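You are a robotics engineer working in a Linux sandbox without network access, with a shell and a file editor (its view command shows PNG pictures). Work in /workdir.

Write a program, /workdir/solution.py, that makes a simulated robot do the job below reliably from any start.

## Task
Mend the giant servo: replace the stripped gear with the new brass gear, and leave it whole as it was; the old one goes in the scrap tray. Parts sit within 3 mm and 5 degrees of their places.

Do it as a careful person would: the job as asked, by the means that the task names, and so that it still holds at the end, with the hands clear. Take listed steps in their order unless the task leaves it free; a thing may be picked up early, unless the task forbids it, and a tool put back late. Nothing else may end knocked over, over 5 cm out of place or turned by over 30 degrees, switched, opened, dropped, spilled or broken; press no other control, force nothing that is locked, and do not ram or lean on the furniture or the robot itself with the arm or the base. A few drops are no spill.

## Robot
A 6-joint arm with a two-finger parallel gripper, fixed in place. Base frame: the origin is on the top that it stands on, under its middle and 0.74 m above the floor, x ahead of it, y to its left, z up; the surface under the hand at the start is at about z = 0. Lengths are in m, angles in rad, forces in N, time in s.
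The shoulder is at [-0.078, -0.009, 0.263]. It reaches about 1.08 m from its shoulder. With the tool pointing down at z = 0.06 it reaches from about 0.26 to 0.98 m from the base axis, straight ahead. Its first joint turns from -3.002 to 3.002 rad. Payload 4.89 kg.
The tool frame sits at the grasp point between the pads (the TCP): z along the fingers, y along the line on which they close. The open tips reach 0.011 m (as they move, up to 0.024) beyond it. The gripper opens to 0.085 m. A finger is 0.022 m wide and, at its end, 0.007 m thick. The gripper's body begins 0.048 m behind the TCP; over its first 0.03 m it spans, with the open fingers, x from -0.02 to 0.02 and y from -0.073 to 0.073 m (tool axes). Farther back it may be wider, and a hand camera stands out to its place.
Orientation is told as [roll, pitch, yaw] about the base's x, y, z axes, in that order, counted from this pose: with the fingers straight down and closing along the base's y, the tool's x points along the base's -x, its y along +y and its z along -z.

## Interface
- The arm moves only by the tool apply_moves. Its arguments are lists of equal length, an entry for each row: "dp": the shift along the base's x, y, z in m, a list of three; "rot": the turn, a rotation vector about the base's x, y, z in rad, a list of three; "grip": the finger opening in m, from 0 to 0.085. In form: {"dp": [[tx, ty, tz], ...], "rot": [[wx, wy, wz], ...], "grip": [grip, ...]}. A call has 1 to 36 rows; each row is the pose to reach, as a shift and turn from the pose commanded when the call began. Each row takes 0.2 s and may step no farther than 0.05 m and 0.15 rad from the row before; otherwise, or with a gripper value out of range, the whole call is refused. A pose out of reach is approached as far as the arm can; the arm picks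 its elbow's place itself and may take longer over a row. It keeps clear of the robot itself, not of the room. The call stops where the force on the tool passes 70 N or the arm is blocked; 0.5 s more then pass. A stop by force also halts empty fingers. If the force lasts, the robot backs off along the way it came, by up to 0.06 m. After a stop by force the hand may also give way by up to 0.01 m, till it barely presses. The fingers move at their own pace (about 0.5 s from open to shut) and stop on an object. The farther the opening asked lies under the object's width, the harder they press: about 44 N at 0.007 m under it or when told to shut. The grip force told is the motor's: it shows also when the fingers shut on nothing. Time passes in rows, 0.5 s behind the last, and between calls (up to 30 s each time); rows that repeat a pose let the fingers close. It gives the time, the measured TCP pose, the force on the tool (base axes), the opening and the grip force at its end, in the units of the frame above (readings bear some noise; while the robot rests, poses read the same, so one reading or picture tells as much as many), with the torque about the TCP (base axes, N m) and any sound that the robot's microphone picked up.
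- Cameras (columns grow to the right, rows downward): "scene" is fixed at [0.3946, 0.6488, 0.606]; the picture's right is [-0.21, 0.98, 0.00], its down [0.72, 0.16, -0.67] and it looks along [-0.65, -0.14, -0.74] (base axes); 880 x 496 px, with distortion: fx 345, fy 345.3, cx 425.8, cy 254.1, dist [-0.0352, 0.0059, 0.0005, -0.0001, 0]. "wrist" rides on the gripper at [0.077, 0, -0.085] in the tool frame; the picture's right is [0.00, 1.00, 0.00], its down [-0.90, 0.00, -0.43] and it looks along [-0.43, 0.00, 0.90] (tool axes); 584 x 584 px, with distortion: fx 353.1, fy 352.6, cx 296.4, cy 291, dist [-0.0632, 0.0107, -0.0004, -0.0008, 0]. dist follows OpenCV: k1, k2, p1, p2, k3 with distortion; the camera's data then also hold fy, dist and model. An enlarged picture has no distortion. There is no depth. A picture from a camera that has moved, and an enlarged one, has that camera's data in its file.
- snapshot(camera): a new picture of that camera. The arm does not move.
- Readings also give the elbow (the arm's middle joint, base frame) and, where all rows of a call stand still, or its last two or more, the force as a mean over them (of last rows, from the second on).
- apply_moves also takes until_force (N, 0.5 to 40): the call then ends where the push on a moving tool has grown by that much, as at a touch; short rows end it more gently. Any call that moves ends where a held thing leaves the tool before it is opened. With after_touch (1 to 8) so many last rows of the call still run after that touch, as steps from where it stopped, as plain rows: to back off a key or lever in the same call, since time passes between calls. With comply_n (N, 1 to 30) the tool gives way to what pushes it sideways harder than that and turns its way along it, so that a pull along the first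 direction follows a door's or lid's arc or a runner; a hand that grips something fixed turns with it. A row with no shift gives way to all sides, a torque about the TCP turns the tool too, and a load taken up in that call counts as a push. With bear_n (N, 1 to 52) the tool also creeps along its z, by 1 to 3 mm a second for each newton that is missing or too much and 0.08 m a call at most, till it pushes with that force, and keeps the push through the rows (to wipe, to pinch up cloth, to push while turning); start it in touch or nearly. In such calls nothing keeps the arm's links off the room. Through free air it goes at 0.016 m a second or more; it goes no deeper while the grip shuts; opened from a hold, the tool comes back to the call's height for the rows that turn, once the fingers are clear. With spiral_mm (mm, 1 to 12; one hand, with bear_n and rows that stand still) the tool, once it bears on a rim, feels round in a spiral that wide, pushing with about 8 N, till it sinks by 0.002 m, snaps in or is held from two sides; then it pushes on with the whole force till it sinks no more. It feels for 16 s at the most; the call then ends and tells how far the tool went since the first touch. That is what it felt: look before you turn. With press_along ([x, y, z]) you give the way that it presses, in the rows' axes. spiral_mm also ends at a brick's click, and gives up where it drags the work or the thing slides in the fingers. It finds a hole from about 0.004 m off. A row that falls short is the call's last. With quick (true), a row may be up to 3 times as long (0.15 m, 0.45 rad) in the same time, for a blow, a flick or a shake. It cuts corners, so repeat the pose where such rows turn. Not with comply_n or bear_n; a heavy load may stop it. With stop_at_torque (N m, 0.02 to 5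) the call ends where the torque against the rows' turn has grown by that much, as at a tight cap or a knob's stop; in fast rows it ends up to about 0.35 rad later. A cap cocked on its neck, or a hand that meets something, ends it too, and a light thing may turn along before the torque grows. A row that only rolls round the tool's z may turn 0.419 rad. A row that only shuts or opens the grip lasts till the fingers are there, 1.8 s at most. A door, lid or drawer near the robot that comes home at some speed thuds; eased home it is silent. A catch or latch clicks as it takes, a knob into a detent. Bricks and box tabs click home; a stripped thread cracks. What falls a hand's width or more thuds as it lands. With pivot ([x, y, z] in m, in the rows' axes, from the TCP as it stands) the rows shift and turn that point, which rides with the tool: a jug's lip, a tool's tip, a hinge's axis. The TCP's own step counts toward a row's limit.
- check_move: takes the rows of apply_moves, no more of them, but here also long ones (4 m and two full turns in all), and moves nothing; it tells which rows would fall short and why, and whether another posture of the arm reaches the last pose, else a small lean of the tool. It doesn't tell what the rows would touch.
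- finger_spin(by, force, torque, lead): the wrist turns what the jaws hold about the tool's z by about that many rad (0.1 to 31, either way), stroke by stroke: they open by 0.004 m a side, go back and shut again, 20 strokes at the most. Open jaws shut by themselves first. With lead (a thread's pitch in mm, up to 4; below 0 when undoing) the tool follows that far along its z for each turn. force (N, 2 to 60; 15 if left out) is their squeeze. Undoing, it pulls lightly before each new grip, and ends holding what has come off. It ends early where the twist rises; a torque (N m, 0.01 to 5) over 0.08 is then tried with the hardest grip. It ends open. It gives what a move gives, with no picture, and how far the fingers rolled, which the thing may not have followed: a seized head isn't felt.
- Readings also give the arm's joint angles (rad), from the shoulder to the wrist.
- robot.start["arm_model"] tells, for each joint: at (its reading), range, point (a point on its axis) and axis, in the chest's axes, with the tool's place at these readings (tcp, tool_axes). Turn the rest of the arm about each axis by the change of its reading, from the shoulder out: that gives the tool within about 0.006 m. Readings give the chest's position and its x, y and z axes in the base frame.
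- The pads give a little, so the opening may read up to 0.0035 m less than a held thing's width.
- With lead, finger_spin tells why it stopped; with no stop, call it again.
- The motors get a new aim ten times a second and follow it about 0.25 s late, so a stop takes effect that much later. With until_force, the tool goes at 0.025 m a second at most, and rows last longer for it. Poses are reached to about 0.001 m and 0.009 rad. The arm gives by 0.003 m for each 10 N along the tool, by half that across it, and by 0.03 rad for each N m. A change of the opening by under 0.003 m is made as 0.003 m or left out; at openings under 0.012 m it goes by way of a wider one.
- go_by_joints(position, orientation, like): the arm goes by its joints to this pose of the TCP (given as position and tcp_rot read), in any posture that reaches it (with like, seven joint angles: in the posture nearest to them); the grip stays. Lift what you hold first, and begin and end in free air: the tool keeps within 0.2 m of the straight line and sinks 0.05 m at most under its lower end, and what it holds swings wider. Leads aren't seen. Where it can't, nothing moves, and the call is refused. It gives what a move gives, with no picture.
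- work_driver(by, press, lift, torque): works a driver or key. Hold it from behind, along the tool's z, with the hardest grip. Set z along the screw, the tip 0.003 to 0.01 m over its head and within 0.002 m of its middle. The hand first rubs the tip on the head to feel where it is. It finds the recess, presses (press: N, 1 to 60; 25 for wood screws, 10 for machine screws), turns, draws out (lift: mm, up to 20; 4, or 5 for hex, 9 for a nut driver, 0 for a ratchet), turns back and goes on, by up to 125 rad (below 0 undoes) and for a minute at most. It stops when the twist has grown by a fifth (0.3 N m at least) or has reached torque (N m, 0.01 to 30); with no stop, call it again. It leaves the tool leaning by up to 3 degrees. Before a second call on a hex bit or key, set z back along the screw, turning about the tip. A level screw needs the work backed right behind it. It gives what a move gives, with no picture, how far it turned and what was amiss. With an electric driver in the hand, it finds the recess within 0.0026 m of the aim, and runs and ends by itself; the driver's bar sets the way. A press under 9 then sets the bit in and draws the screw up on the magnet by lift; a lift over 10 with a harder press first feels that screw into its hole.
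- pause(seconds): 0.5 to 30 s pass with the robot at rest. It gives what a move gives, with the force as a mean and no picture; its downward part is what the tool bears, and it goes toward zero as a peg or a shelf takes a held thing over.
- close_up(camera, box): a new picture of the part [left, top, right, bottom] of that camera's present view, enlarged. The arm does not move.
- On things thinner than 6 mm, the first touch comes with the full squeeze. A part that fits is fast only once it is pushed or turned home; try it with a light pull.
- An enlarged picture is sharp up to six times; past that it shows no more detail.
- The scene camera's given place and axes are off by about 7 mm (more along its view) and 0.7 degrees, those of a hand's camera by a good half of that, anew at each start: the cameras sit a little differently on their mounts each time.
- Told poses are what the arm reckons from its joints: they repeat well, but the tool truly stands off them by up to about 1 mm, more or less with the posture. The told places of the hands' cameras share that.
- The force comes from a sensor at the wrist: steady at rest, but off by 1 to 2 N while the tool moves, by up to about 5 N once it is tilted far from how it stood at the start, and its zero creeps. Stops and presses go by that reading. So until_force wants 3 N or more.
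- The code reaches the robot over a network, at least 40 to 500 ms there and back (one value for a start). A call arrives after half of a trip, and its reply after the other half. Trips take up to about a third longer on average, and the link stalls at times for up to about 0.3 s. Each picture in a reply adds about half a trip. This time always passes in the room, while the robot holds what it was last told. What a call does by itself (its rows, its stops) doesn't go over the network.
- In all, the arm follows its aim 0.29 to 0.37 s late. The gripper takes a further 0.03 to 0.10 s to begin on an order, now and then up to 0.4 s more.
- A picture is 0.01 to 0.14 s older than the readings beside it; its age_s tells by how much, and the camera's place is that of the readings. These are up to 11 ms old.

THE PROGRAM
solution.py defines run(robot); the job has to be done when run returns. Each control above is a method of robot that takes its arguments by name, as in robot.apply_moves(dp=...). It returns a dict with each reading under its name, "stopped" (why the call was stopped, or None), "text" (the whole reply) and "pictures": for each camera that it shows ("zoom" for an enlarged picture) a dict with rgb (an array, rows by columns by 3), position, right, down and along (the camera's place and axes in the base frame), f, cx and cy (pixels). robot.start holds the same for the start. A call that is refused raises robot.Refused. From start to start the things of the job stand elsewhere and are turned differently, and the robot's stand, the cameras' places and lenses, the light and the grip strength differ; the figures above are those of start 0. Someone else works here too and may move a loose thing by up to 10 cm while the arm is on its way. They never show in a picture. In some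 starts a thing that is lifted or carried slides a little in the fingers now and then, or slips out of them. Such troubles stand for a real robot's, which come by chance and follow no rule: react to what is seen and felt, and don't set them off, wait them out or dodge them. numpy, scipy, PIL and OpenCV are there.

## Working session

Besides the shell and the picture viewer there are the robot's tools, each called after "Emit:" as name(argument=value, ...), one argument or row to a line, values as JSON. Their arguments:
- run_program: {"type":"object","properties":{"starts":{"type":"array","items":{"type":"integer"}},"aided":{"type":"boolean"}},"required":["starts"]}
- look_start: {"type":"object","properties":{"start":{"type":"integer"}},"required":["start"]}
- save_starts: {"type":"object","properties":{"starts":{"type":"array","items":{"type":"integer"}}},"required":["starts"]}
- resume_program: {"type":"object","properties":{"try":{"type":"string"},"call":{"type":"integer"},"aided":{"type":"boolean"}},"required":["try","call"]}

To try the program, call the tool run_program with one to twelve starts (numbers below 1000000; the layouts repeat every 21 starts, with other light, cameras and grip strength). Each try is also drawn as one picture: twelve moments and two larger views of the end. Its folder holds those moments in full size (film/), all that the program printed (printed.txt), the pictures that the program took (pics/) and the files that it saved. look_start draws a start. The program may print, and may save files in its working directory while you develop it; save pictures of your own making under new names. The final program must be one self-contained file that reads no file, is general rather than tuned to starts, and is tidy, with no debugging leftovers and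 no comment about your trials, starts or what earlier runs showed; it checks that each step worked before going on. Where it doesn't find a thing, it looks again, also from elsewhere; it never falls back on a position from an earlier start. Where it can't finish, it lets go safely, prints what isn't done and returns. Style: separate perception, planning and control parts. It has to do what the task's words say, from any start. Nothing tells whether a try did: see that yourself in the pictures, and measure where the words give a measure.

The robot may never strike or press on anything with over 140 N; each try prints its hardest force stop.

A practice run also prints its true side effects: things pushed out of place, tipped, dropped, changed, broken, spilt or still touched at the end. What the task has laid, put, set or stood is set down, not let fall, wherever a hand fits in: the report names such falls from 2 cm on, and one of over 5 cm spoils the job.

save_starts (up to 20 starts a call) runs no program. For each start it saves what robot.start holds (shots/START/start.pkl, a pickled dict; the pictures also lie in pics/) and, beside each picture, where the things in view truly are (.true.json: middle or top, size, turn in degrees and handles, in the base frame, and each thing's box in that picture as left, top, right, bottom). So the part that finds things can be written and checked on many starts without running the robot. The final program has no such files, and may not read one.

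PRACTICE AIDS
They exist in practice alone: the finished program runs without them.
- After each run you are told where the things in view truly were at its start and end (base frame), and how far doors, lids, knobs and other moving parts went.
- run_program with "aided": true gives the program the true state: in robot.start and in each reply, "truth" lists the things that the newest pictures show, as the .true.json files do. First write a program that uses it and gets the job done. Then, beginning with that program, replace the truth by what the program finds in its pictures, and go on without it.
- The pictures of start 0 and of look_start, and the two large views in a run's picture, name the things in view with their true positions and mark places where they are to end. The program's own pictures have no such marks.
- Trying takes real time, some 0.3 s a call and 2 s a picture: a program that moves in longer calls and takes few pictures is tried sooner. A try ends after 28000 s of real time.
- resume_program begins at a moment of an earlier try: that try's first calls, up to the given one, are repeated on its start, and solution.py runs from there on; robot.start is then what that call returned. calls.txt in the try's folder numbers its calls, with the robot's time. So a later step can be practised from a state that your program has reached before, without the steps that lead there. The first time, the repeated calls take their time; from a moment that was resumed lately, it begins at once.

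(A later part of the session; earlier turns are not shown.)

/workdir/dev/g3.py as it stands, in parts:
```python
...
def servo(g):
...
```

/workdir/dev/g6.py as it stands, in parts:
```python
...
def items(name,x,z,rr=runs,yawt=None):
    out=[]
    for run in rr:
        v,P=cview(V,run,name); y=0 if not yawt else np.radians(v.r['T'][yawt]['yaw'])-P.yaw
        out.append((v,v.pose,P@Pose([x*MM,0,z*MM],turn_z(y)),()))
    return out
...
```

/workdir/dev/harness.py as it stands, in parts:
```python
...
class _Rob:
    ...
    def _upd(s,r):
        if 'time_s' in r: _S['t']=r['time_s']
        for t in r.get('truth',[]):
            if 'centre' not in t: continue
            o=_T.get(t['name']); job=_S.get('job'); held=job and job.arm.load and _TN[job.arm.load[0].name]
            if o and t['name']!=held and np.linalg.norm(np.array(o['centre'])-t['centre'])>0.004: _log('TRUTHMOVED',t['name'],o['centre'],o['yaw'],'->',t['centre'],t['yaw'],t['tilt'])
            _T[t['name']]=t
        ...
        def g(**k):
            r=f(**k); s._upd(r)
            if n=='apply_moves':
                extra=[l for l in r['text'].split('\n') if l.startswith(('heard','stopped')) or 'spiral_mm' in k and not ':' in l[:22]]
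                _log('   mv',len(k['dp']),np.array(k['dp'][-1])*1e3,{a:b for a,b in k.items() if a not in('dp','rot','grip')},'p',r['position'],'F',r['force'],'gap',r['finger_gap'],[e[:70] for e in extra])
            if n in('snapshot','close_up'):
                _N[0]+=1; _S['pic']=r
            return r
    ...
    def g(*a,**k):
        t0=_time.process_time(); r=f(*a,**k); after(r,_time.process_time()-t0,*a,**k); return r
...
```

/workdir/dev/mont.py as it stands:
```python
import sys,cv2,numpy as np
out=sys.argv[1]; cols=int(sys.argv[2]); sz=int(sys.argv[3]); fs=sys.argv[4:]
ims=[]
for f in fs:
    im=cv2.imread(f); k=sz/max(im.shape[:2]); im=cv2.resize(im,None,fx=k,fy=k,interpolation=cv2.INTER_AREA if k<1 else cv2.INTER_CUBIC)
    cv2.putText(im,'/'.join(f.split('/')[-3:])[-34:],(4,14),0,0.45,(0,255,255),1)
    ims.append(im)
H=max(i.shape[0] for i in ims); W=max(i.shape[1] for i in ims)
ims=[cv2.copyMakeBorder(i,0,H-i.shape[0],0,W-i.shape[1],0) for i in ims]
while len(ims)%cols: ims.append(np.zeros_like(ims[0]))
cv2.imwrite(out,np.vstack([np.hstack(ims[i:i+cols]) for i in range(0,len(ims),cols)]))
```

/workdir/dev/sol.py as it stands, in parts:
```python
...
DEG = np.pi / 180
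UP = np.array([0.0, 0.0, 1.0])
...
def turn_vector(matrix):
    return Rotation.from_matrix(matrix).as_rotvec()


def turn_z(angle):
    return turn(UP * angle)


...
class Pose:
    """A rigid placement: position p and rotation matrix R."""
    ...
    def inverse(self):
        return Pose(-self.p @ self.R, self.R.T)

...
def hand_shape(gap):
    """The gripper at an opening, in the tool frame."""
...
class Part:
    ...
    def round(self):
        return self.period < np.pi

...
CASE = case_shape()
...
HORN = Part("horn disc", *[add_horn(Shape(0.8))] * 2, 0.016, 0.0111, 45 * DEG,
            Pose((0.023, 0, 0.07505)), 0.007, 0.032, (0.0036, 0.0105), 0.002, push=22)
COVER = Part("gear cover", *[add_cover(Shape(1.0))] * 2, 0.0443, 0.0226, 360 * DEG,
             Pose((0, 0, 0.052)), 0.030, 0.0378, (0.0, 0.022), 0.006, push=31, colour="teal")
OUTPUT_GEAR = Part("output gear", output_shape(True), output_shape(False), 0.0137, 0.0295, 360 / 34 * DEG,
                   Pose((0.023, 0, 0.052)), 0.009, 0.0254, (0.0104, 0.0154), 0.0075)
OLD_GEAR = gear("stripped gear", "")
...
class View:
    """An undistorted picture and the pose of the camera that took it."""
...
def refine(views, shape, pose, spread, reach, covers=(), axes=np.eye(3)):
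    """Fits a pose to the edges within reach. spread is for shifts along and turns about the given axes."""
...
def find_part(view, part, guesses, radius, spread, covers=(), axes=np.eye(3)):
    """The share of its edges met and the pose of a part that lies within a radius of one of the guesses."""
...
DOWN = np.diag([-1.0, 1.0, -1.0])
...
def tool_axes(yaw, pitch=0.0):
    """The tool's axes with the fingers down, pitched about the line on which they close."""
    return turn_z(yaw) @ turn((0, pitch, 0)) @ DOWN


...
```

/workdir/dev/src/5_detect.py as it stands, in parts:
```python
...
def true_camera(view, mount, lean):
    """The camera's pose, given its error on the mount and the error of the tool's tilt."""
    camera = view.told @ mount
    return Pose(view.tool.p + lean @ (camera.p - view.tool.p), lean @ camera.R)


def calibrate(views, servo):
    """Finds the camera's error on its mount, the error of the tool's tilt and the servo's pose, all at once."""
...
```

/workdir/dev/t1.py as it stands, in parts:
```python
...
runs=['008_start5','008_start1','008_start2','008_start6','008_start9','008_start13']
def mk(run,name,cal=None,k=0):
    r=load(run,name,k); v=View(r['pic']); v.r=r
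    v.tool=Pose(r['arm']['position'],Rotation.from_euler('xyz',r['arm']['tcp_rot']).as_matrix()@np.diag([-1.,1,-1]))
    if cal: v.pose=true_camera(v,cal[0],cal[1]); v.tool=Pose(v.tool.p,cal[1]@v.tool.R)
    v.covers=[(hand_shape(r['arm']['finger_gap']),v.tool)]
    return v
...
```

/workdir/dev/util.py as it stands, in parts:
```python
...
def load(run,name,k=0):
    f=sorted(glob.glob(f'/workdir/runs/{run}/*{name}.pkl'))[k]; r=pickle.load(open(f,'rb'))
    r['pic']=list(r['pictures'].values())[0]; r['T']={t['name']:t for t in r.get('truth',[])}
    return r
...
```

```bash
cd /workdir/runs/009_start0; grep -v '   mv' log.txt | head -120 | cut -c1-190
```

```text
   2.0 servo met 0.65 [270.56 522.99  13.43] 91
   2.0 servo met 0.34 [  9.02 664.6   19.07] 101
   2.0 servo met 0.28 [-17.35 507.67   2.37] 82
   2.0 servo met 0.30 [ -14.86  333.9  -110.98] 122
   2.0 servo met 0.26 [-232.27  685.12    9.67] -90
   2.0 servo met 0.27 [-509.68  726.28  -99.02] -94
   9.8 servo met 0.85 [258.49 526.29  -3.57] 90
   9.8 tray fit 0.91 [  1.83   4.79 -14.58] 0.2s
   9.8 = route 334 155 0.0s
  14.0 TRUTHMOVED rover wheel [0.26, 0.905, 0.032] -67.0 -> [0.26, 0.957, 0.032] -67.0 90
  15.4 TRUTHMOVED rover wheel [0.26, 0.957, 0.032] -67.0 -> [0.26, 0.905, 0.032] -67.0 90
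  15.4 TRUTHMOVED rover wheel [0.26, 0.905, 0.032] -67.0 -> [0.26, 0.957, 0.032] -67.0 90
  15.4 TRUTHMOVED rover wheel [0.26, 0.957, 0.032] -67.0 -> [0.26, 0.905, 0.032] -67.0 90
  15.4 TRUTHMOVED rover wheel [0.26, 0.905, 0.032] -67.0 -> [0.26, 0.957, 0.032] -67.0 90
  15.4 = route 155 155 0.0s
  19.0 TRUTHMOVED rover wheel [0.26, 0.957, 0.032] -67.0 -> [0.26, 0.905, 0.032] -67.0 90
  19.0 TRUTHMOVED rover wheel [0.26, 0.905, 0.032] -67.0 -> [0.26, 0.957, 0.032] -67.0 90
  20.4 TRUTHMOVED rover wheel [0.26, 0.957, 0.032] -67.0 -> [0.26, 0.905, 0.032] -67.0 90
  20.4 TRUTHMOVED rover wheel [0.26, 0.905, 0.032] -67.0 -> [0.26, 0.957, 0.032] -67.0 90
  20.4 TRUTHMOVED rover wheel [0.26, 0.957, 0.032] -67.0 -> [0.26, 0.905, 0.032] -67.0 90
  20.4 TRUTHMOVED rover wheel [0.26, 0.905, 0.032] -67.0 -> [0.26, 0.957, 0.032] -67.0 90
  20.4 = route 155 155 0.0s
  25.7 TRUTHMOVED rover wheel [0.26, 0.957, 0.032] -67.0 -> [0.26, 0.905, 0.032] -67.0 90
  25.7 TRUTHMOVED rover wheel [0.26, 0.905, 0.032] -67.0 -> [0.26, 0.957, 0.032] -67.0 90
  27.2 TRUTHMOVED rover wheel [0.26, 0.957, 0.032] -67.0 -> [0.26, 0.905, 0.032] -67.0 90
  27.2 TRUTHMOVED rover wheel [0.26, 0.905, 0.032] -67.0 -> [0.26, 0.957, 0.032] -67.0 90
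  27.2 TRUTHMOVED rover wheel [0.26, 0.957, 0.032] -67.0 -> [0.26, 0.905, 0.032] -67.0 90
  27.2 TRUTHMOVED rover wheel [0.26, 0.905, 0.032] -67.0 -> [0.26, 0.957, 0.032] -67.0 90
  27.2 = route 155 155 0.0s
  31.3 TRUTHMOVED rover wheel [0.26, 0.957, 0.032] -67.0 -> [0.26, 0.905, 0.032] -67.0 90
  32.7 cal 4 met 0.75 mount [ 1.16 -3.43 -6.96] lean [-0.1  -0.24  0.  ] servo [256.59 519.67   1.37] 89.6 off [-0.41 -0.33  1.37]
  32.7 tray fit 0.91 [ 0.49 -0.8  -9.64] 0.2s
  32.7 > locate horn disc
  32.7 = choose_grip (0, 0) 0.0s
  32.7 = route 150 135 0.0s
  36.0 TRUTHMOVED rover wheel [0.26, 0.905, 0.032] -67.0 -> [0.26, 0.957, 0.032] -67.0 90
  37.6 TRUTHMOVED rover wheel [0.26, 0.957, 0.032] -67.0 -> [0.26, 0.905, 0.032] -67.0 90
  37.6 TRUTHMOVED rover wheel [0.26, 0.905, 0.032] -67.0 -> [0.26, 0.957, 0.032] -67.0 90
  37.6 TRUTHMOVED rover wheel [0.26, 0.957, 0.032] -67.0 -> [0.26, 0.905, 0.032] -67.0 90
  37.6 TRUTHMOVED rover wheel [0.26, 0.905, 0.032] -67.0 -> [0.26, 0.957, 0.032] -67.0 90
  37.6 rest 7 horn disc met 0.74 r 0.008 shift [-0.34  0.37 -0.38] err [ 0.36  0.2  -0.78] yaw -1.1 tilt 0.0/0 0.2s
  37.6 > pick horn disc
  39.3 TRUTHMOVED rover wheel [0.26, 0.957, 0.032] -67.0 -> [0.26, 0.905, 0.032] -67.0 90
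  39.3 TRUTHMOVED rover wheel [0.26, 0.905, 0.032] -67.0 -> [0.26, 0.957, 0.032] -67.0 90
  41.0 TRUTHMOVED rover wheel [0.26, 0.957, 0.032] -67.0 -> [0.26, 0.905, 0.032] -67.0 90
  41.0 TRUTHMOVED rover wheel [0.26, 0.905, 0.032] -67.0 -> [0.26, 0.957, 0.032] -67.0 90
  42.6 TRUTHMOVED rover wheel [0.26, 0.957, 0.032] -67.0 -> [0.26, 0.905, 0.032] -67.0 90
  42.6 TRUTHMOVED rover wheel [0.26, 0.905, 0.032] -67.0 -> [0.26, 0.957, 0.032] -67.0 90
  43.8 TRUTHMOVED rover wheel [0.26, 0.957, 0.032] -67.0 -> [0.26, 0.905, 0.032] -67.0 90
  43.8 TRUTHMOVED rover wheel [0.26, 0.905, 0.032] -67.0 -> [0.26, 0.957, 0.032] -67.0 90
  45.6 TRUTHMOVED rover wheel [0.26, 0.957, 0.032] -67.0 -> [0.26, 0.905, 0.032] -67.0 90
  45.6 TRUTHMOVED rover wheel [0.26, 0.905, 0.032] -67.0 -> [0.26, 0.957, 0.032] -67.0 90
  46.7 TRUTHMOVED rover wheel [0.26, 0.957, 0.032] -67.0 -> [0.26, 0.905, 0.032] -67.0 90
  46.7 TRUTHMOVED rover wheel [0.26, 0.905, 0.032] -67.0 -> [0.26, 0.957, 0.032] -67.0 90
  46.7 > set_aside
  46.7 = choose_spot (array([-30.73, 109.8 ,   0.  ]), 0) 0.0s
  46.7 = route 135 135 0.0s
  48.8 TRUTHMOVED rover wheel [0.26, 0.957, 0.032] -67.0 -> [0.26, 0.905, 0.032] -67.0 90
  49.8 tray fit 0.06 [  3.66 -14.51  -9.63] 0.3s
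  49.8 = route 135 135 0.0s
  56.0 held 9 horn disc met 0.59 shift [ 0.49 -0.13  0.35] turn 0.6 tilt 0.4 err [ 0.5   0.52 -0.79] yaw -0.4 tilt 0.3/1 0.1s
  63.2 > confirm horn disc
  65.3 rest 10 horn disc met 0.81 r 0.008 shift [-0.69  0.57 -0.01] err [ 0.61  0.76 -0.84] yaw -1.1 tilt 0.1/0 0.2s
  65.3 > locate gear cover
  65.3 = choose_grip (0, 0) 0.0s
  65.3 = route 135 135 0.0s
  68.0 TRUTHMOVED rover wheel [0.26, 0.905, 0.032] -67.0 -> [0.26, 0.957, 0.032] -67.0 90
  70.2 TRUTHMOVED rover wheel [0.26, 0.957, 0.032] -67.0 -> [0.26, 0.905, 0.032] -67.0 90
  70.2 TRUTHMOVED rover wheel [0.26, 0.905, 0.032] -67.0 -> [0.26, 0.957, 0.032] -67.0 90
  70.2 TRUTHMOVED rover wheel [0.26, 0.957, 0.032] -67.0 -> [0.26, 0.905, 0.032] -67.0 90
  70.2 TRUTHMOVED rover wheel [0.26, 0.905, 0.032] -67.0 -> [0.26, 0.957, 0.032] -67.0 90
  70.2 rest 11 gear cover met 0.84 r 0.008 shift [-0.12  0.41 -0.02] err [0.41 0.12 0.28] yaw -0.4 tilt 0.0/0 0.6s
  70.2 > pick gear cover
  72.3 TRUTHMOVED rover wheel [0.26, 0.957, 0.032] -67.0 -> [0.26, 0.905, 0.032] -67.0 90
  72.3 TRUTHMOVED rover wheel [0.26, 0.905, 0.032] -67.0 -> [0.26, 0.957, 0.032] -67.0 90
  74.4 TRUTHMOVED rover wheel [0.26, 0.957, 0.032] -67.0 -> [0.26, 0.905, 0.032] -67.0 90
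  74.4 TRUTHMOVED rover wheel [0.26, 0.905, 0.032] -67.0 -> [0.26, 0.957, 0.032] -67.0 90
  76.0 TRUTHMOVED rover wheel [0.26, 0.957, 0.032] -67.0 -> [0.26, 0.905, 0.032] -67.0 90
  76.0 TRUTHMOVED rover wheel [0.26, 0.905, 0.032] -67.0 -> [0.26, 0.957, 0.032] -67.0 90
  77.3 TRUTHMOVED rover wheel [0.26, 0.957, 0.032] -67.0 -> [0.26, 0.905, 0.032] -67.0 90
  77.3 TRUTHMOVED rover wheel [0.26, 0.905, 0.032] -67.0 -> [0.26, 0.957, 0.032] -67.0 90
  78.9 TRUTHMOVED rover wheel [0.26, 0.957, 0.032] -67.0 -> [0.26, 0.905, 0.032] -67.0 90
  78.9 TRUTHMOVED rover wheel [0.26, 0.905, 0.032] -67.0 -> [0.26, 0.957, 0.032] -67.0 90
  81.0 TRUTHMOVED rover wheel [0.26, 0.957, 0.032] -67.0 -> [0.26, 0.905, 0.032] -67.0 90
  81.0 TRUTHMOVED rover wheel [0.26, 0.905, 0.032] -67.0 -> [0.26, 0.957, 0.032] -67.0 90
  81.0 > set_aside
  81.0 = choose_spot (array([ -89.14, -130.59,    0.  ]), 0) 0.0s
  81.0 = route 135 135 0.0s
  83.3 TRUTHMOVED rover wheel [0.26, 0.957, 0.032] -67.0 -> [0.26, 0.905, 0.032] -67.0 90
  84.3 tray fit 0.00 None 0.0s
  84.3 = route 135 135 0.0s
  90.3 held 13 gear cover met 0.88 shift [ 0.5  -0.15  0.35] turn -0.1 tilt 0.2 err [-0.2   0.1   0.22] yaw -0.4 tilt 0.2/0 0.4s
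  97.4 > confirm gear cover
  99.4 rest 14 gear cover met 0.89 r 0.008 shift [-0.8   0.39  0.21] err [-0.02  0.87  0.14] yaw -0.4 tilt 0.1/0 0.6s
  99.4 > locate output gear
  99.4 = choose_grip (0, 0) 0.0s
  99.4 = route 135 135 0.0s
 102.9 TRUTHMOVED rover wheel [0.26, 0.905, 0.032] -67.0 -> [0.26, 0.957, 0.032] -67.0 90
 104.8 TRUTHMOVED rover wheel [0.26, 0.957, 0.032] -67.0 -> [0.26, 0.905, 0.032] -67.0 90
 104.8 TRUTHMOVED rover wheel [0.26, 0.905, 0.032] -67.0 -> [0.26, 0.957, 0.032] -67.0 90
 104.8 TRUTHMOVED rover wheel [0.26, 0.957, 0.032] -67.0 -> [0.26, 0.905, 0.032] -67.0 90
 104.8 TRUTHMOVED rover wheel [0.26, 0.905, 0.032] -67.0 -> [0.26, 0.957, 0.032] -67.0 90
 104.8 rest 15 output gear met 0.72 r 0.008 shift [-0.5   0.51 -0.29] err [ 0.52  0.38 -0.54] yaw -0.4 tilt 0.1/0 0.6s
 104.8 > pick output gear
 106.9 TRUTHMOVED rover wheel [0.26, 0.957, 0.032] -67.0 -> [0.26, 0.905, 0.032] -67.0 90
 106.9 TRUTHMOVED rover wheel [0.26, 0.905, 0.032] -67.0 -> [0.26, 0.957, 0.032] -67.0 90
 109.3 TRUTHMOVED rover wheel [0.26, 0.957, 0.032] -67.0 -> [0.26, 0.905, 0.032] -67.0 90
 109.3 TRUTHMOVED rover wheel [0.26, 0.905, 0.032] -67.0 -> [0.26, 0.957, 0.032] -67.0 90
 111.0 TRUTHMOVED rover wheel [0.26, 0.957, 0.032] -67.0 -> [0.26, 0.905, 0.032] -67.0 90
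 111.0 TRUTHMOVED rover wheel [0.26, 0.905, 0.032] -67.0 -> [0.26, 0.957, 0.032] -67.0 90
 112.2 TRUTHMOVED rover wheel [0.26, 0.957, 0.032] -67.0 -> [0.26, 0.905, 0.032] -67.0 90
 112.2 TRUTHMOVED rover wheel [0.26, 0.905, 0.032] -67.0 -> [0.26, 0.957, 0.032] -67.0 90
 114.0 TRUTHMOVED rover wheel [0.26, 0.957, 0.032] -67.0 -> [0.26, 0.905, 0.032] -67.0 90
 114.0 TRUTHMOVED rover wheel [0.26, 0.905, 0.032] -67.0 -> [0.26, 0.957, 0.032] -67.0 90
 115.3 TRUTHMOVED rover wheel [0.26, 0.957, 0.032] -67.0 -> [0.26, 0.905, 0.032] -67.0 90
 115.3 TRUTHMOVED rover wheel [0.26, 0.905, 0.032] -67.0 -> [0.26, 0.957, 0.032] -67.0 90
 115.3 > set_aside
 115.3 = choose_spot (array([-100.6 ,   89.33,    0.  ]), 0) 0.4s
 115.3 = route 135 135 0.0s
 118.9 tray fit 0.00 None 0.0s
```

```bash
cd /workdir/dev; sed -i "s/if o and t\['name'\]!=held and/if o and t['name'] not in (held,'rover wheel','rover motor') and/" harness.py; cd /workdir/runs/009_start0; grep -v -e '   mv' -e TRUTH -e route log.txt | sed -n 32,66p | cut -c1-190; ls *.jpg | head -45 | tr '\n' ' '
```

```text
  99.4 = choose_grip (0, 0) 0.0s
 104.8 rest 15 output gear met 0.72 r 0.008 shift [-0.5   0.51 -0.29] err [ 0.52  0.38 -0.54] yaw -0.4 tilt 0.1/0 0.6s
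 104.8 > pick output gear
 115.3 > set_aside
 115.3 = choose_spot (array([-100.6 ,   89.33,    0.  ]), 0) 0.4s
 118.9 tray fit 0.00 None 0.0s
 124.5 held 17 output gear met 0.57 shift [ 0.48 -0.33  0.32] turn 0.1 tilt 1.1 err [ 1.11  1.11 -0.58] yaw -0.3 tilt 1.1/1 0.4s
 131.6 > confirm output gear
 133.6 rest 18 output gear met 0.77 r 0.008 shift [-0.83  0.13  0.46] err [-0.14  0.73 -0.51] yaw -0.3 tilt 0.0/0 0.6s
 133.6 > scrap
 133.6 > locate stripped gear
 133.6 = choose_grip (0, 0) 0.0s
 139.4 rest 19 stripped gear met 0.70 r 0.008 shift [-0.15  0.67 -0.64] err [ 0.66  0.13 -0.99] yaw -0.4 tilt 0.1/0 0.5s
 139.4 > pick stripped gear
 149.1 > locate_tray
 152.6 tray fit 0.96 [ 0.15 -1.76 -9.6 ] 0.3s
 152.6 held 21 stripped gear met 0.59 shift [ 0.39 -0.31  0.27] turn 0.1 tilt 1.0 err [ 1.11  0.   -1.73] yaw -0.3 tilt 1.0/1 0.3s
 152.6 = into_tray (array([ 0.4 , -0.22, 34.84]), 0, 1) 0.0s
 165.5 > locate_tray
 168.7 tray fit 0.95 [-0.08 -1.66 -9.58] 0.3s
 168.7 rest 23 stripped gear met 0.77 r 0.045 shift [-0.73  0.   -0.84] err [ 0.68 -0.59 -0.54] yaw -0.4 tilt 0.0/0 0.5s
 168.7 > locate brass gear
 168.7 > search brass gear
 173.8 tray fit 0.91 [ 0.76 -1.2  -9.64] 0.3s
 173.8 rest 25 brass gear met 0.00 r 0.045 shift [-0.02 18.58  0.  ] err [-53.08  53.11   0.25] yaw 4.0 tilt 0.0/0 0.2s
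 173.8 rest 26 brass gear met 0.00 r 0.045 shift [-4.81  1.02  0.16] err [ 0.47 -0.16  0.41] yaw -0.0 tilt 0.1/0 0.4s
 173.8 rest 27 brass gear met 0.00 r 0.045 shift [ 41.41 -51.21   0.07] err [191.7   53.8    0.32] yaw -3.0 tilt 0.0/0 0.4s
 173.8 rest 28 brass gear met 0.00 r 0.045 shift [ 32.06 -26.18  -0.26] err [ 0.68 21.95 -0.01] yaw 5.3 tilt 0.0/0 0.3s
 173.8 rest 29 brass gear met 0.00 r 0.045 shift [-35.61  28.87  -0.28] err [-25.26 169.45  -0.03] yaw -1.9 tilt 0.0/0 0.4s
 173.8 rest 30 brass gear met 0.00 r 0.045 shift [-31.67  28.47  -0.84] err [-105.1    84.98   -0.59] yaw -1.7 tilt 0.1/0 0.3s
 173.8 rest 31 brass gear met 0.00 r 0.045 shift [-30.66  39.85  -0.31] err [-13.18   4.57  -0.06] yaw -2.9 tilt 0.1/0 0.4s
 173.8 rest 32 brass gear met 0.00 r 0.045 shift [ 42.93 -27.11  -0.03] err [-0.71 91.06  0.22] yaw 0.4 tilt 0.0/0 0.4s
 173.8 rest 33 brass gear met 0.00 r 0.045 shift [-25.56 -25.96  -1.53] err [ 1.04 -0.43 -1.28] yaw -0.0 tilt 0.1/0 0.4s
 173.8 rest 34 brass gear met 0.00 r 0.045 shift [-12.93 -17.49   0.94] err [-151.46  145.92    1.2 ] yaw -2.6 tilt 0.0/0 0.3s
 173.8 rest 35 brass gear met 0.00 r 0.045 shift [47.41 17.45  0.  ] err [-115.06  -74.18    0.25] yaw -2.0 tilt 0.0/0 0.3s
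002_map.jpg 002_wide.jpg 006_map.jpg 006_wide.jpg 007_rest.jpg 008_map.jpg 008_wide.jpg 009_held.jpg 010_rest.jpg 011_rest.jpg 012_map.jpg 012_wide.jpg 013_held.jpg 014_rest.jpg 015_rest.jpg 016_map.jpg 016_wide.jpg 017_held.jpg 018_rest.jpg 019_rest.jpg 020_map.jpg 020_wide.jpg 021_held.jpg 022_map.jpg 022_wide.jpg 023_rest.jpg 024_map.jpg 024_wide.jpg 025_rest.jpg 026_rest.jpg 027_rest.jpg 028_rest.jpg 029_rest.jpg 030_rest.jpg 031_rest.jpg 032_rest.jpg 033_rest.jpg 034_rest.jpg 035_rest.jpg 036_rest.jpg 037_rest.jpg 038_rest.jpg 039_rest.jpg 040_rest.jpg 041_rest.jpg 
```

```bash
cd /workdir/runs/009_start0; python3 ../../dev/mont.py /workdir/pics/a.png 4 400 002_map.jpg 006_map.jpg 008_map.jpg 008_wide.jpg 012_map.jpg 012_wide.jpg 016_map.jpg 020_map.jpg 024_map.jpg 024_wide.jpg 026_rest.jpg 023_rest.jpg; grep '   mv' log.txt | sed -n 10,32p | cut -c1-220
```

```text
  31.3    mv 15 [ -0.22 -44.39   0.  ] {} p [0.2577, 0.4819, 0.1515] F [1.1, 1.6, -0.1] gap 0.085 []
  32.7    mv 3 [0. 0. 0.] {} p [0.2577, 0.4819, 0.1515] F [1.1, 1.8, 0.0] gap 0.085 []
  36.0    mv 6 [ -1.53  60.77 -15.06] {} p [0.2561, 0.5426, 0.1364] F [0.3, 0.3, 1.3] gap 0.048 []
  37.6    mv 4 [ 0.    0.   -9.52] {'until_force': 8} p [0.2568, 0.5425, 0.1267] F [-0.1, 0.6, 1.0] gap 0.048 []
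  39.3    mv 2 [-0.35  0.36  0.  ] {} p [0.2568, 0.5425, 0.1267] F [-0.5, 0.5, 0.5] gap 0.048 []
  41.0    mv 4 [  0.     0.   -19.48] {'until_force': 6} p [0.2565, 0.5428, 0.107] F [0.1, -0.3, 1.1] gap 0.048 []
  42.6    mv 4 [ 0.  0. -6.] {'until_force': 4} p [0.2565, 0.5426, 0.1009] F [0.2, 0.5, 0.7] gap 0.048 []
  43.8    mv 1 [0. 0. 0.] {} p [0.2565, 0.5426, 0.1011] F [0.9, 0.4, 1.0] gap 0.032 []
  45.6    mv 5 [0. 0. 8.] {'until_force': 30} p [0.2565, 0.5428, 0.1091] F [0.3, 0.1, 0.2] gap 0.032 ['heard: pop']
  46.7    mv 1 [0. 0. 4.] {'until_force': 20} p [0.2563, 0.5425, 0.1132] F [-0.2, 0.6, 0.3] gap 0.032 []
  48.8    mv 6 [-109.57  -17.36   23.  ] {} p [0.1466, 0.5254, 0.1358] F [0.6, 0.0, 0.0] gap 0.032 []
  49.8    mv 1 [0. 0. 0.] {} p [0.1467, 0.5254, 0.1359] F [0.3, -0.3, 0.2] gap 0.032 []
  51.9    mv 3 [ -0.27 -36.42   0.  ] {} p [0.1466, 0.4892, 0.1359] F [0.3, 0.9, 0.6] gap 0.032 []
  56.0    mv 16 [  0.     0.   -74.94] {'until_force': 8} p [0.1467, 0.4887, 0.0615] F [0.4, 0.4, 0.7] gap 0.032 []
  57.6    mv 2 [0.03 0.52 0.  ] {} p [0.1466, 0.4901, 0.0612] F [0.2, 0.0, 0.4] gap 0.032 []
  59.7    mv 6 [  0.     0.   -28.65] {'until_force': 5} p [0.1463, 0.4899, 0.0326] F [0.3, -0.3, 1.1] gap 0.032 []
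  61.5    mv 6 [  0.   0. -11.] {'until_force': 3} p [0.1464, 0.4898, 0.0264] F [0.3, 0.3, 1.2] gap 0.032 ['stopped in row 6: the force on the tool changed by as much as was aske']
  63.2    mv 1 [0. 0. 0.] {} p [0.1464, 0.4899, 0.0265] F [0.0, 0.2, 0.7] gap 0.0476 []
  65.3    mv 6 [ 0.  0. 34.] {} p [0.1467, 0.4896, 0.0602] F [0.3, 0.0, 0.0] gap 0.0476 []
  68.0    mv 7 [110.    29.91  75.97] {} p [0.2564, 0.5199, 0.1363] F [-0.1, -0.5, 0.2] gap 0.0534 []
  70.2    mv 7 [  0.     0.   -21.69] {'until_force': 8} p [0.2565, 0.5196, 0.1144] F [0.0, -0.2, 1.5] gap 0.0534 []
  72.3    mv 2 [-0.12  0.41  0.  ] {} p [0.2565, 0.5196, 0.1145] F [0.1, 0.0, 1.4] gap 0.0534 []
  74.4    mv 6 [  0.     0.   -26.62] {'until_force': 6} p [0.2564, 0.5198, 0.0878] F [0.0, 0.0, 0.6] gap 0.0534 []
```

View /workdir/pics/a.png

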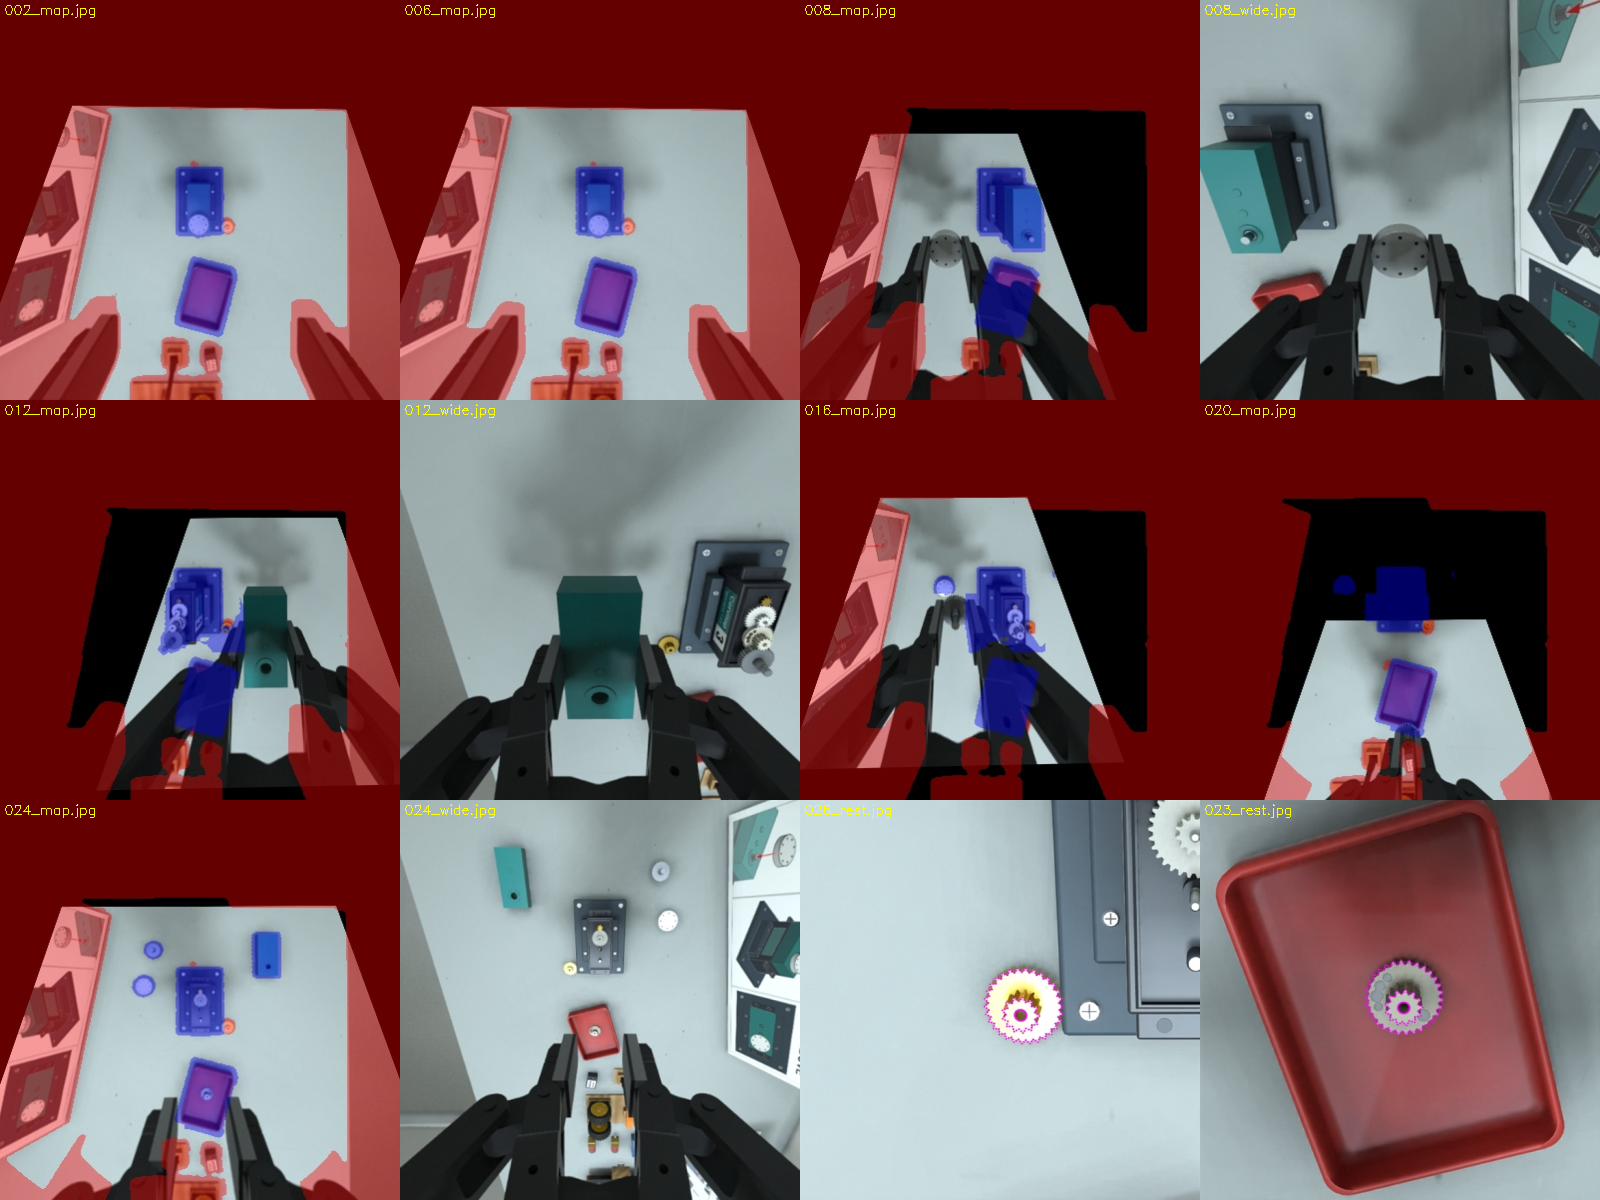

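```bash
cd /workdir/dev; cat >> util.py <<'E'
def hview(V,f):
    r=pickle.load(open(f,'rb')); rgb=cv2.imdecode(r['jpg'],1)[:,:,::-1]; R=r['pose'][1]
    v=V.View(dict(rgb=rgb,f=r['f'],cx=r['centre'][0],cy=r['centre'][1],position=r['pose'][0],right=R[:,0],down=R[:,1],along=R[:,2]))
    v.tool=V.Pose(*r['tool']); v.covers=[(V.hand_shape(round(r['gap'],4)),v.tool)]; v.r=r
    v.servo=V.Pose(*r['servo']) if r['servo'] else None
    v.part={p.name:p for p in (V.HORN,V.COVER,V.OUTPUT_GEAR,V.OLD_GEAR,V.NEW_GEAR)}.get(r.get('part'))
    return v
E
cat > t4.py <<'E'
from util import *
import sol as V
from sol import *
for f in ['007_rest','009_held','010_rest','011_rest','013_held','014_rest','015_rest','017_held','018_rest','019_rest','021_held']:
    v=hview(V,f'../runs/009_start0/{f}.pkl')
    if 'held' in f: met,p=find_part(v,v.part,[v.tool@Pose(*v.r['held'])],0.007,(0.003,0.003,0.003,0.02,0.1,0.1),axes=v.tool.R); exp=Pose(*v.r['held']).p*1e3
    else: met,p=find_part(v,v.part,[Pose(*v.r['guess'])],0.007,(0.003,0.003,0.003,0.02,0.02,0.1)); exp=''
    h=v.tool.inverse()@p
    print(f,v.part.name[:6],'%.2f'%met,'tool',v.tool.p*1e3,turn_vector(v.tool.R@tool_axes(v.servo.yaw).T)/DEG,'in tool',h.p*1e3,exp,'world',p.p*1e3,turn_vector(p.R@turn_z(-p.yaw))[:2]/DEG)
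    if 'rest' in f and f<'011':
        m,q=refine([v],CASE,v.servo,(0.003,0.003,0.003,0.01,0.01,0.02),0.002,[(COVER.shape,v.servo@COVER.seat)]); print('     case',round(m,2),(q.p-v.servo.p)*1e3)
E
python3 t4.py; grep '   mv' ../runs/009_start0/log.txt | sed -n 33,50p | cut -c1-150
```

```text
007_rest horn d 0.74 tool [255.786 543.203 126.538] [ 0.158 -0.235  0.121] in tool [ 0.299 -0.411 50.506]  world [256.402 543.041  76.034] [ 0.039 -0.042]
     case 0.58 [-0.101  0.22  -0.144]
009_held horn d 0.59 tool [145.959 489.293  61.443] [ 0.015 -0.072  0.111] in tool [ 0.006 -0.119 25.586] [-0.356  0.012 25.062] world [146.11  489.293  35.857] [-0.074 -0.332]
010_rest horn d 0.81 tool [145.745 490.242  60.307] [-0.088  0.401  0.125] in tool [-0.15  -0.496 59.33 ]  world [145.826 490.298   0.974] [0.075 0.037]
     case 0.0 [0. 0. 0.]
011_rest gear c 0.83 tool [255.57  520.36  114.629] [-0.144  0.096  0.143] in tool [ 0.137 -1.006 61.253]  world [256.473 520.064  53.375] [0.002 0.002]
013_held gear c 0.88 tool [385.373 429.72   65.984] [-0.103  0.03   0.138] in tool [ 0.303 -0.136 29.502] [-0.329 -0.006 29.346] world [385.492 429.363  36.483] [ 0.111 -0.073]
014_rest gear c 0.89 tool [385.303 429.85   63.012] [-0.082  0.002  0.147] in tool [ 0.085 -0.441 61.803]  world [385.742 429.674   1.209] [ 0.073 -0.11 ]
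015_rest output 0.70 tool [255.425 542.844 122.515] [-0.154  0.08   0.119] in tool [-0.524 -0.907 69.43 ]  world [256.238 543.177  53.082] [-0.036 -0.088]
017_held output 0.57 tool [165.468 420.214  68.187] [-0.175  0.092  0.148] in tool [ 0.678 -0.352 31.712] [-0.099 -0.033 31.822] world [165.768 419.439  36.477] [-0.216 -1.107]
018_rest output 0.77 tool [166.11  419.966  70.535] [0.066 1.287 0.149] in tool [ 0.512 -1.318 69.406]  world [165.867 419.527   1.116] [-0.024 -0.042]
019_rest stripp 0.69 tool [255.637 525.252 110.623] [-0.148  0.24   0.157] in tool [-0.237 -1.058 53.498]  world [256.472 525.346  57.121] [ 0.071 -0.057]
021_held stripp 0.59 tool [268.295 704.268 156.229] [-0.071 -0.262  0.144] in tool [ 0.702 -0.264 30.492] [ 0.068  0.04  30.57 ] world [268.695 703.528 125.739] [-0.107 -0.956]
  76.0    mv 4 [ 0.  0. -6.] {'until_force': 4} p [0.2567, 0.5196, 0.0823] F [0.4, 0.2, 0.9] gap 0.0534 []
  77.3    mv 1 [0. 0. 0.] {} p [0.257, 0.5198, 0.0827] F [2.9, -0.5, 1.7] gap 0.0378 []
  78.9    mv 4 [0. 0. 8.] {'until_force': 30} p [0.2567, 0.5201, 0.0901] F [-0.6, -0.1, 0.4] gap 0.0378 ['heard: pop']
  81.0    mv 6 [ 0.  0. 27.] {'until_force': 20} p [0.256, 0.5195, 0.1169] F [0.4, 0.2, 0.2] gap 0.0378 []
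  83.3    mv 7 [130.55 -26.11  19.31] {} p [0.3866, 0.4938, 0.1364] F [0.0, 0.1, 0.1] gap 0.0378 []
  84.3    mv 1 [0. 0. 0.] {} p [0.3865, 0.4938, 0.1363] F [-0.2, 0.2, 0.2] gap 0.0378 []
  86.3    mv 4 [ -0.42 -64.57   0.  ] {} p [0.3861, 0.4291, 0.136] F [-0.1, 0.1, 0.1] gap 0.0378 []
  90.3    mv 16 [  0.     0.   -70.65] {'until_force': 8} p [0.3864, 0.4294, 0.0658] F [0.5, 0.2, 0.8] gap 0.0378 []
  92.3    mv 2 [-0.08  0.55  0.  ] {} p [0.3864, 0.4294, 0.0659] F [0.4, 0.0, 0.8] gap 0.0378 []
  94.3    mv 6 [  0.     0.   -28.65] {'until_force': 5} p [0.3866, 0.4296, 0.0369] F [0.6, 0.2, 0.7] gap 0.0378 []
  96.1    mv 6 [  0.   0. -11.] {'until_force': 3} p [0.3864, 0.4295, 0.0307] F [1.1, -0.1, 1.4] gap 0.0378 ['stopped in row 5: the force on the tool 
  97.4    mv 1 [0. 0. 0.] {} p [0.3864, 0.4294, 0.0306] F [0.9, -0.1, 0.8] gap 0.0538 []
  99.4    mv 6 [ 0.   0.  32.6] {} p [0.3863, 0.4295, 0.0632] F [0.2, 0.1, 0.3] gap 0.0538 []
 102.9    mv 9 [-129.77  112.72   73.07] {} p [0.2562, 0.5422, 0.1366] F [0.4, 0.1, 0.6] gap 0.0421 []
 104.8    mv 5 [  0.     0.   -13.65] {'until_force': 8} p [0.2561, 0.5422, 0.1225] F [0.2, 0.0, 1.0] gap 0.0421 []
 106.9    mv 2 [-0.52  0.52  0.  ] {} p [0.2561, 0.5431, 0.1226] F [0.2, -0.3, 1.0] gap 0.0421 []
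 109.3    mv 7 [  0.     0.   -32.29] {'until_force': 6} p [0.2562, 0.5436, 0.091] F [0.0, 0.0, 1.1] gap 0.0421 []
 111.0    mv 4 [ 0.  0. -6.] {'until_force': 4} p [0.2563, 0.5433, 0.0838] F [0.5, 0.2, 0.9] gap 0.0421 []
```

```bash
cd /workdir/dev; cat > t5.py <<'E'
from t1 import *
for run in runs[:4]:
    s=pickle.load(open(f'../shots/{run[9:]}/start.pkl','rb'))
    tool=Pose(s['position'],Rotation.from_euler('xyz',s['tcp_rot']).as_matrix()@DOWN); n=tool.inverse()@View(s['pictures']['wrist']).told
    print(run,'start',n.p*1e3,turn_vector(n.R)/DEG,s['tcp_rot'])
    for name in ['01_over','cal0','fing','cal1','cal2','cal3','pre_horn_disc','held_horn_disc','pre_gear_cover','held_gear_cover','tray']:
        v=mk(run,name); m=v.tool.inverse()@v.told
        print('   ',name.ljust(16),m.p*1e3,turn_vector(n.R.T@m.R)/DEG,v.r['arm']['tcp_rot'])
E
python3 t5.py
```

```text
008_start5 start [ 77.769   0.3   -84.245] [-19.999 -20.026  88.378] [0.0, 0.002, 0.0]
    01_over          [ 77.531   0.053 -84.355] [ 0.216 -0.078 -0.033] [0.003, -0.002, 0.0]
    cal0             [ 77.839   0.369 -84.489] [-0.094 -0.045 -0.03 ] [0.002, 0.004, 0.0]
    fing             [ 77.939   0.369 -84.488] [-0.12  -0.057 -0.03 ] [0.002, 0.004, 0.0]
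    cal1             [ 76.918  -0.725 -84.445] [ 0.001  0.046 -0.078] [-0.002, 0.002, -1.206]
    cal2             [ 77.061   0.78  -84.199] [-0.01   0.079  0.073] [0.001, 0.0, 1.201]
    cal3             [ 77.799  -0.289 -83.906] [ 0.079  0.045 -0.14 ] [0.002, 0.398, -0.004]
    pre_horn_disc    [ 77.553  -0.055 -84.368] [0.063 0.037 0.002] [0.0, 0.003, -0.002]
    held_horn_disc   [ 77.553   0.145 -84.168] [0.076 0.033 0.01 ] [0.0, 0.003, -0.002]
    pre_gear_cover   [ 77.712   0.29  -84.346] [ 0.065 -0.02   0.034] [0.002, -0.007, -0.001]
    held_gear_cover  [ 77.711   0.191 -84.446] [ 0.059 -0.02   0.025] [0.002, -0.007, -0.001]
    tray             [ 77.8    -0.232 -84.101] [ 0.033 -0.022 -0.   ] [0.002, 0.0, 0.0]
008_start1 start [ 75.468  -0.025 -84.049] [-20.103 -20.048  88.349] [0.0, 0.002, 0.001]
    01_over          [ 75.101   0.087 -84.2  ] [ 0.12  -0.173 -0.003] [0.004, 0.0, 0.002]
    cal0             [ 75.868   0.251 -83.948] [ 0.005 -0.014  0.046] [0.0, 0.002, 0.002]
    fing             [ 75.967   0.252 -83.848] [-0.008 -0.015  0.052] [0.0, 0.002, 0.002]
    cal1             [ 76.527   1.224 -84.25 ] [0.092 0.053 0.009] [-0.002, 0.002, -1.201]
    cal2             [ 76.387  -1.048 -83.85 ] [ 0.037 -0.084 -0.042] [0.002, 0.002, 1.197]
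    cal3             [ 75.593   0.349 -84.744] [ 0.063 -0.04  -0.026] [-0.002, 0.403, -0.005]
    pre_horn_disc    [ 75.569   0.133 -84.549] [ 0.026 -0.015 -0.001] [-0.002, 0.002, 0.004]
    held_horn_disc   [ 75.567   0.134 -83.949] [ 0.049 -0.03   0.013] [-0.002, 0.002, 0.004]
    pre_gear_cover   [ 75.381   0.165 -84.178] [ 0.063 -0.017 -0.011] [0.002, -0.005, -0.004]
    held_gear_cover  [ 75.479  -0.011 -84.479] [ 0.058 -0.004 -0.045] [0.002, -0.005, -0.005]
    tray             [ 75.631   0.403 -84.051] [0.057 0.023 0.018] [0.0, -0.002, 0.004]
008_start2 start [ 77.7    -0.013 -84.2  ] [-19.845 -20.057  88.431] [-0.002, 0.0, 0.002]
    01_over          [ 76.369  -0.982 -83.744] [-0.12   0.169 -0.108] [-0.005, 0.002, -1.569]
    cal0             [ 76.94   -0.931 -84.289] [-0.226  0.145 -0.011] [-0.005, 0.004, -1.567]
    fing             [ 76.941  -0.931 -84.389] [-0.239  0.152 -0.012] [-0.005, 0.004, -1.567]
    cal1             [ 75.806  -0.251 -84.348] [-0.108  0.264 -0.098] [-0.002, 0.002, -2.772]
    cal2             [ 77.365  -0.294 -84.445] [-0.019  0.061 -0.02 ] [-0.004, 0.002, -0.372]
    cal3             [ 76.714  -0.797 -84.388] [-0.158  0.181 -0.083] [0.0, 0.4, -1.576]
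    pre_horn_disc    [ 76.997  -0.947 -84.3  ] [-0.152  0.138 -0.004] [0.0, 0.0, -1.574]
    held_horn_disc   [ 76.798  -0.746 -84.6  ] [-0.136  0.137 -0.018] [0.0, 0.0, -1.574]
    pre_gear_cover   [ 76.874  -1.201 -84.244] [-0.144  0.163 -0.067] [-0.002, 0.002, -1.566]
    held_gear_cover  [ 76.674  -1.201 -84.145] [-0.156  0.155 -0.06 ] [-0.002, 0.002, -1.566]
    tray             [ 76.375  -0.123 -85.183] [-0.127  0.153 -0.091] [0.0, -0.005, -1.575]
008_start6 start [ 75.8    -0.017 -84.3  ] [-19.918 -19.906  88.376] [-0.002, 0.0, 0.002]
    01_over          [ 76.932   0.784 -84.054] [-0.139 -0.04  -0.056] [0.0, -0.002, -1.571]
    cal0             [ 76.764   1.506 -83.505] [-0.086 -0.111 -0.059] [0.002, -0.004, -1.569]
    fing             [ 76.965   1.705 -83.305] [-0.094 -0.118 -0.069] [0.002, -0.004, -1.569]
    cal1             [ 77.765   0.598 -84.145] [-0.211 -0.064  0.097] [0.0, 0.002, -2.773]
    cal2             [ 75.978   0.238 -84.448] [ 0.002 -0.125  0.063] [0.005, 0.002, -0.368]
    cal3             [ 75.888   0.761 -83.941] [-0.089 -0.043  0.156] [-0.005, 0.401, -1.574]
    pre_horn_disc    [ 76.551   1.106 -84.127] [-0.133 -0.032 -0.055] [0.003, -0.003, -1.574]
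    held_horn_disc   [ 76.704   1.223 -84.198] [-0.09  -0.072 -0.069] [0.002, 0.0, -1.574]
    pre_gear_cover   [ 76.712   0.845 -84.277] [-0.178 -0.045 -0.024] [0.0, -0.001, -1.565]
    held_gear_cover  [ 76.765   0.799 -84.348] [-0.128 -0.035 -0.102] [-0.002, 0.002, -1.566]
    tray             [ 76.923   1.24  -84.019] [-0.133 -0.125 -0.01 ] [-0.002, 0.005, -1.572]
```

```bash
cd /workdir/dev; cat > t6.py <<'E'
from t1 import *
CAL=pickle.load(open('cal2.pkl','rb'))
Pn={'horn_disc':HORN,'gear_cover':COVER,'output_gear':OUTPUT_GEAR,'stripped_gear':OLD_GEAR}
for run in runs:
    s=pickle.load(open(f'../shots/{run[9:]}/start.pkl','rb'))
    tool=Pose(s['position'],Rotation.from_euler('xyz',s['tcp_rot']).as_matrix()@DOWN); n=tool.inverse()@View(s['pictures']['wrist']).told
    for mode in ('cam','read'):
        def get(name,cal=None):
            v=mk(run,name)
            if mode=='read': v.told=v.pose=v.tool@n
            if cal: v.pose=true_camera(v,cal[0],cal[1]); v.tool=Pose(v.tool.p,cal[1]@v.tool.R); v.covers=[(hand_shape(v.r['arm']['finger_gap']),v.tool)]
            return v
        cal=calibrate([get(x) for x in ['cal0','cal1','cal2','cal3']],CAL[run][2]); S=cal[2]
        t=load(run,'overz')['T']['gear cover']
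        print(run,mode,'met %.2f'%cal[3],'lean',turn_vector(cal[1])[:2]/DEG,'off',(S.p-t['centre']+[0,0,0.063])*1e3,'%.2f'%(S.yaw/DEG-t['yaw']),end=' | ')
        E=[];Y=[]
        for name,part in Pn.items():
            v=get('pre_'+name,cal); g=S@part.seat; m,p=find_part(v,part,[g],0.005,(0.003,0.003,0.002,0.005,0.005,0.1)); E.append(S.R.T@(p.p-g.p))
            v=get('held_'+name,cal); g=Pose(v.tool.p-UP*(0.024+part.tips),S.R); m,p=find_part(v,part,[g],0.005,(0.003,0.003,0.003,0.02,0.1,0.1),axes=v.tool.R); Y.append((v.tool.inverse()@p)((0,0,np.mean(part.band)))[1])
        print('seat',np.mean(E,0)*1e3,'sd',np.std(E,0)*1e3,'heldy',np.array(Y)*1e3)
E
python3 t6.py | sed 's/  */ /g'
```

```text
008_start5 cam met 0.78 lean [-0.019 -0.15 ] off [-1.257 -0.059 0.33 ] 0.03 | seat [ 0.014 0.045 -0.181] sd [0.108 0.095 0.165] heldy [ 0.062 -0.071 -0.099 0.112]
008_start5 read met 0.77 lean [-0.027 -0.069] off [-0.531 0.056 -1.564] -0.17 | seat [ 0.361 0.142 -0.144] sd [0.133 0.123 0.185] heldy [0.129 0.067 0.117 0.227]
008_start1 cam met 0.80 lean [ 0.03 -0.11] off [ 1.494 0.314 -0.209] -0.11 | seat [ 0.174 -0.011 -0.075] sd [0.077 0.154 0.183] heldy [ 0.02 -0.078 0.187 0.157]
008_start1 read met 0.81 lean [ 0.165 -0.219] off [0.212 0.38 0.373] -0.09 | seat [ 0.119 0.046 -0.348] sd [0.192 0.15 0.251] heldy [0.118 0.081 0.124 0.087]
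008_start2 cam met 0.84 lean [ 0.017 -0.155] off [-0.436 -0.615 0.85 ] -0.12 | seat [-0.098 -0.158 -0.014] sd [0.166 0.085 0.136] heldy [-0.786 -1.247 -0.985 -0.833]
008_start2 read met 0.83 lean [-0.008 -0.122] off [ 0.508 -0.298 0.707] 0.13 | seat [ 0.176 -0.053 0.185] sd [0.072 0.2 0.169] heldy [0.143 0.08 0.206 0.161]
008_start6 cam met 0.82 lean [-0.127 -0.133] off [ 0.905 -0.101 -1.531] -0.04 | seat [ 0.229 0.029 -0.407] sd [0.207 0.129 0.168] heldy [1.147 0.812 0.964 0.681]
008_start6 read met 0.65 lean [-0.24 -0.203] off [ 0.32 -0.006 -0.105] -0.18 | seat [ 0.065 -0.083 -0.473] sd [0.244 0.137 0.116] heldy [-0.099 -0.103 -0.064 -0.089]
008_start9 cam met 0.82 lean [-0.083 0.026] off [-0.065 1.536 -2.006] 0.09 | seat [0.121 0.007 0.038] sd [0.06 0.114 0.231] heldy [-0.88 -0.726 -0.806 -0.555]
008_start9 read met 0.85 lean [-0.238 0.03 ] off [ 0.938 0.482 -1.086] -0.16 | seat [-0.002 -0.038 -0.258] sd [0.052 0.087 0.163] heldy [0.05 0.014 0.053 0.063]
008_start13 cam met 0.79 lean [0.127 0.017] off [-0.643 -0.759 0.592] -0.13 | seat [-0.003 0.117 -0.209] sd [0.177 0.065 0.181] heldy [0.814 0.654 0.971 0.703]
008_start13 read met 0.79 lean [0.132 0.094] off [-0.056 0.135 1.103] 0.12 | seat [ 0.081 -0.127 -0.229] sd [0.149 0.087 0.28 ] heldy [0.074 0.026 0.067 0.061]
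```

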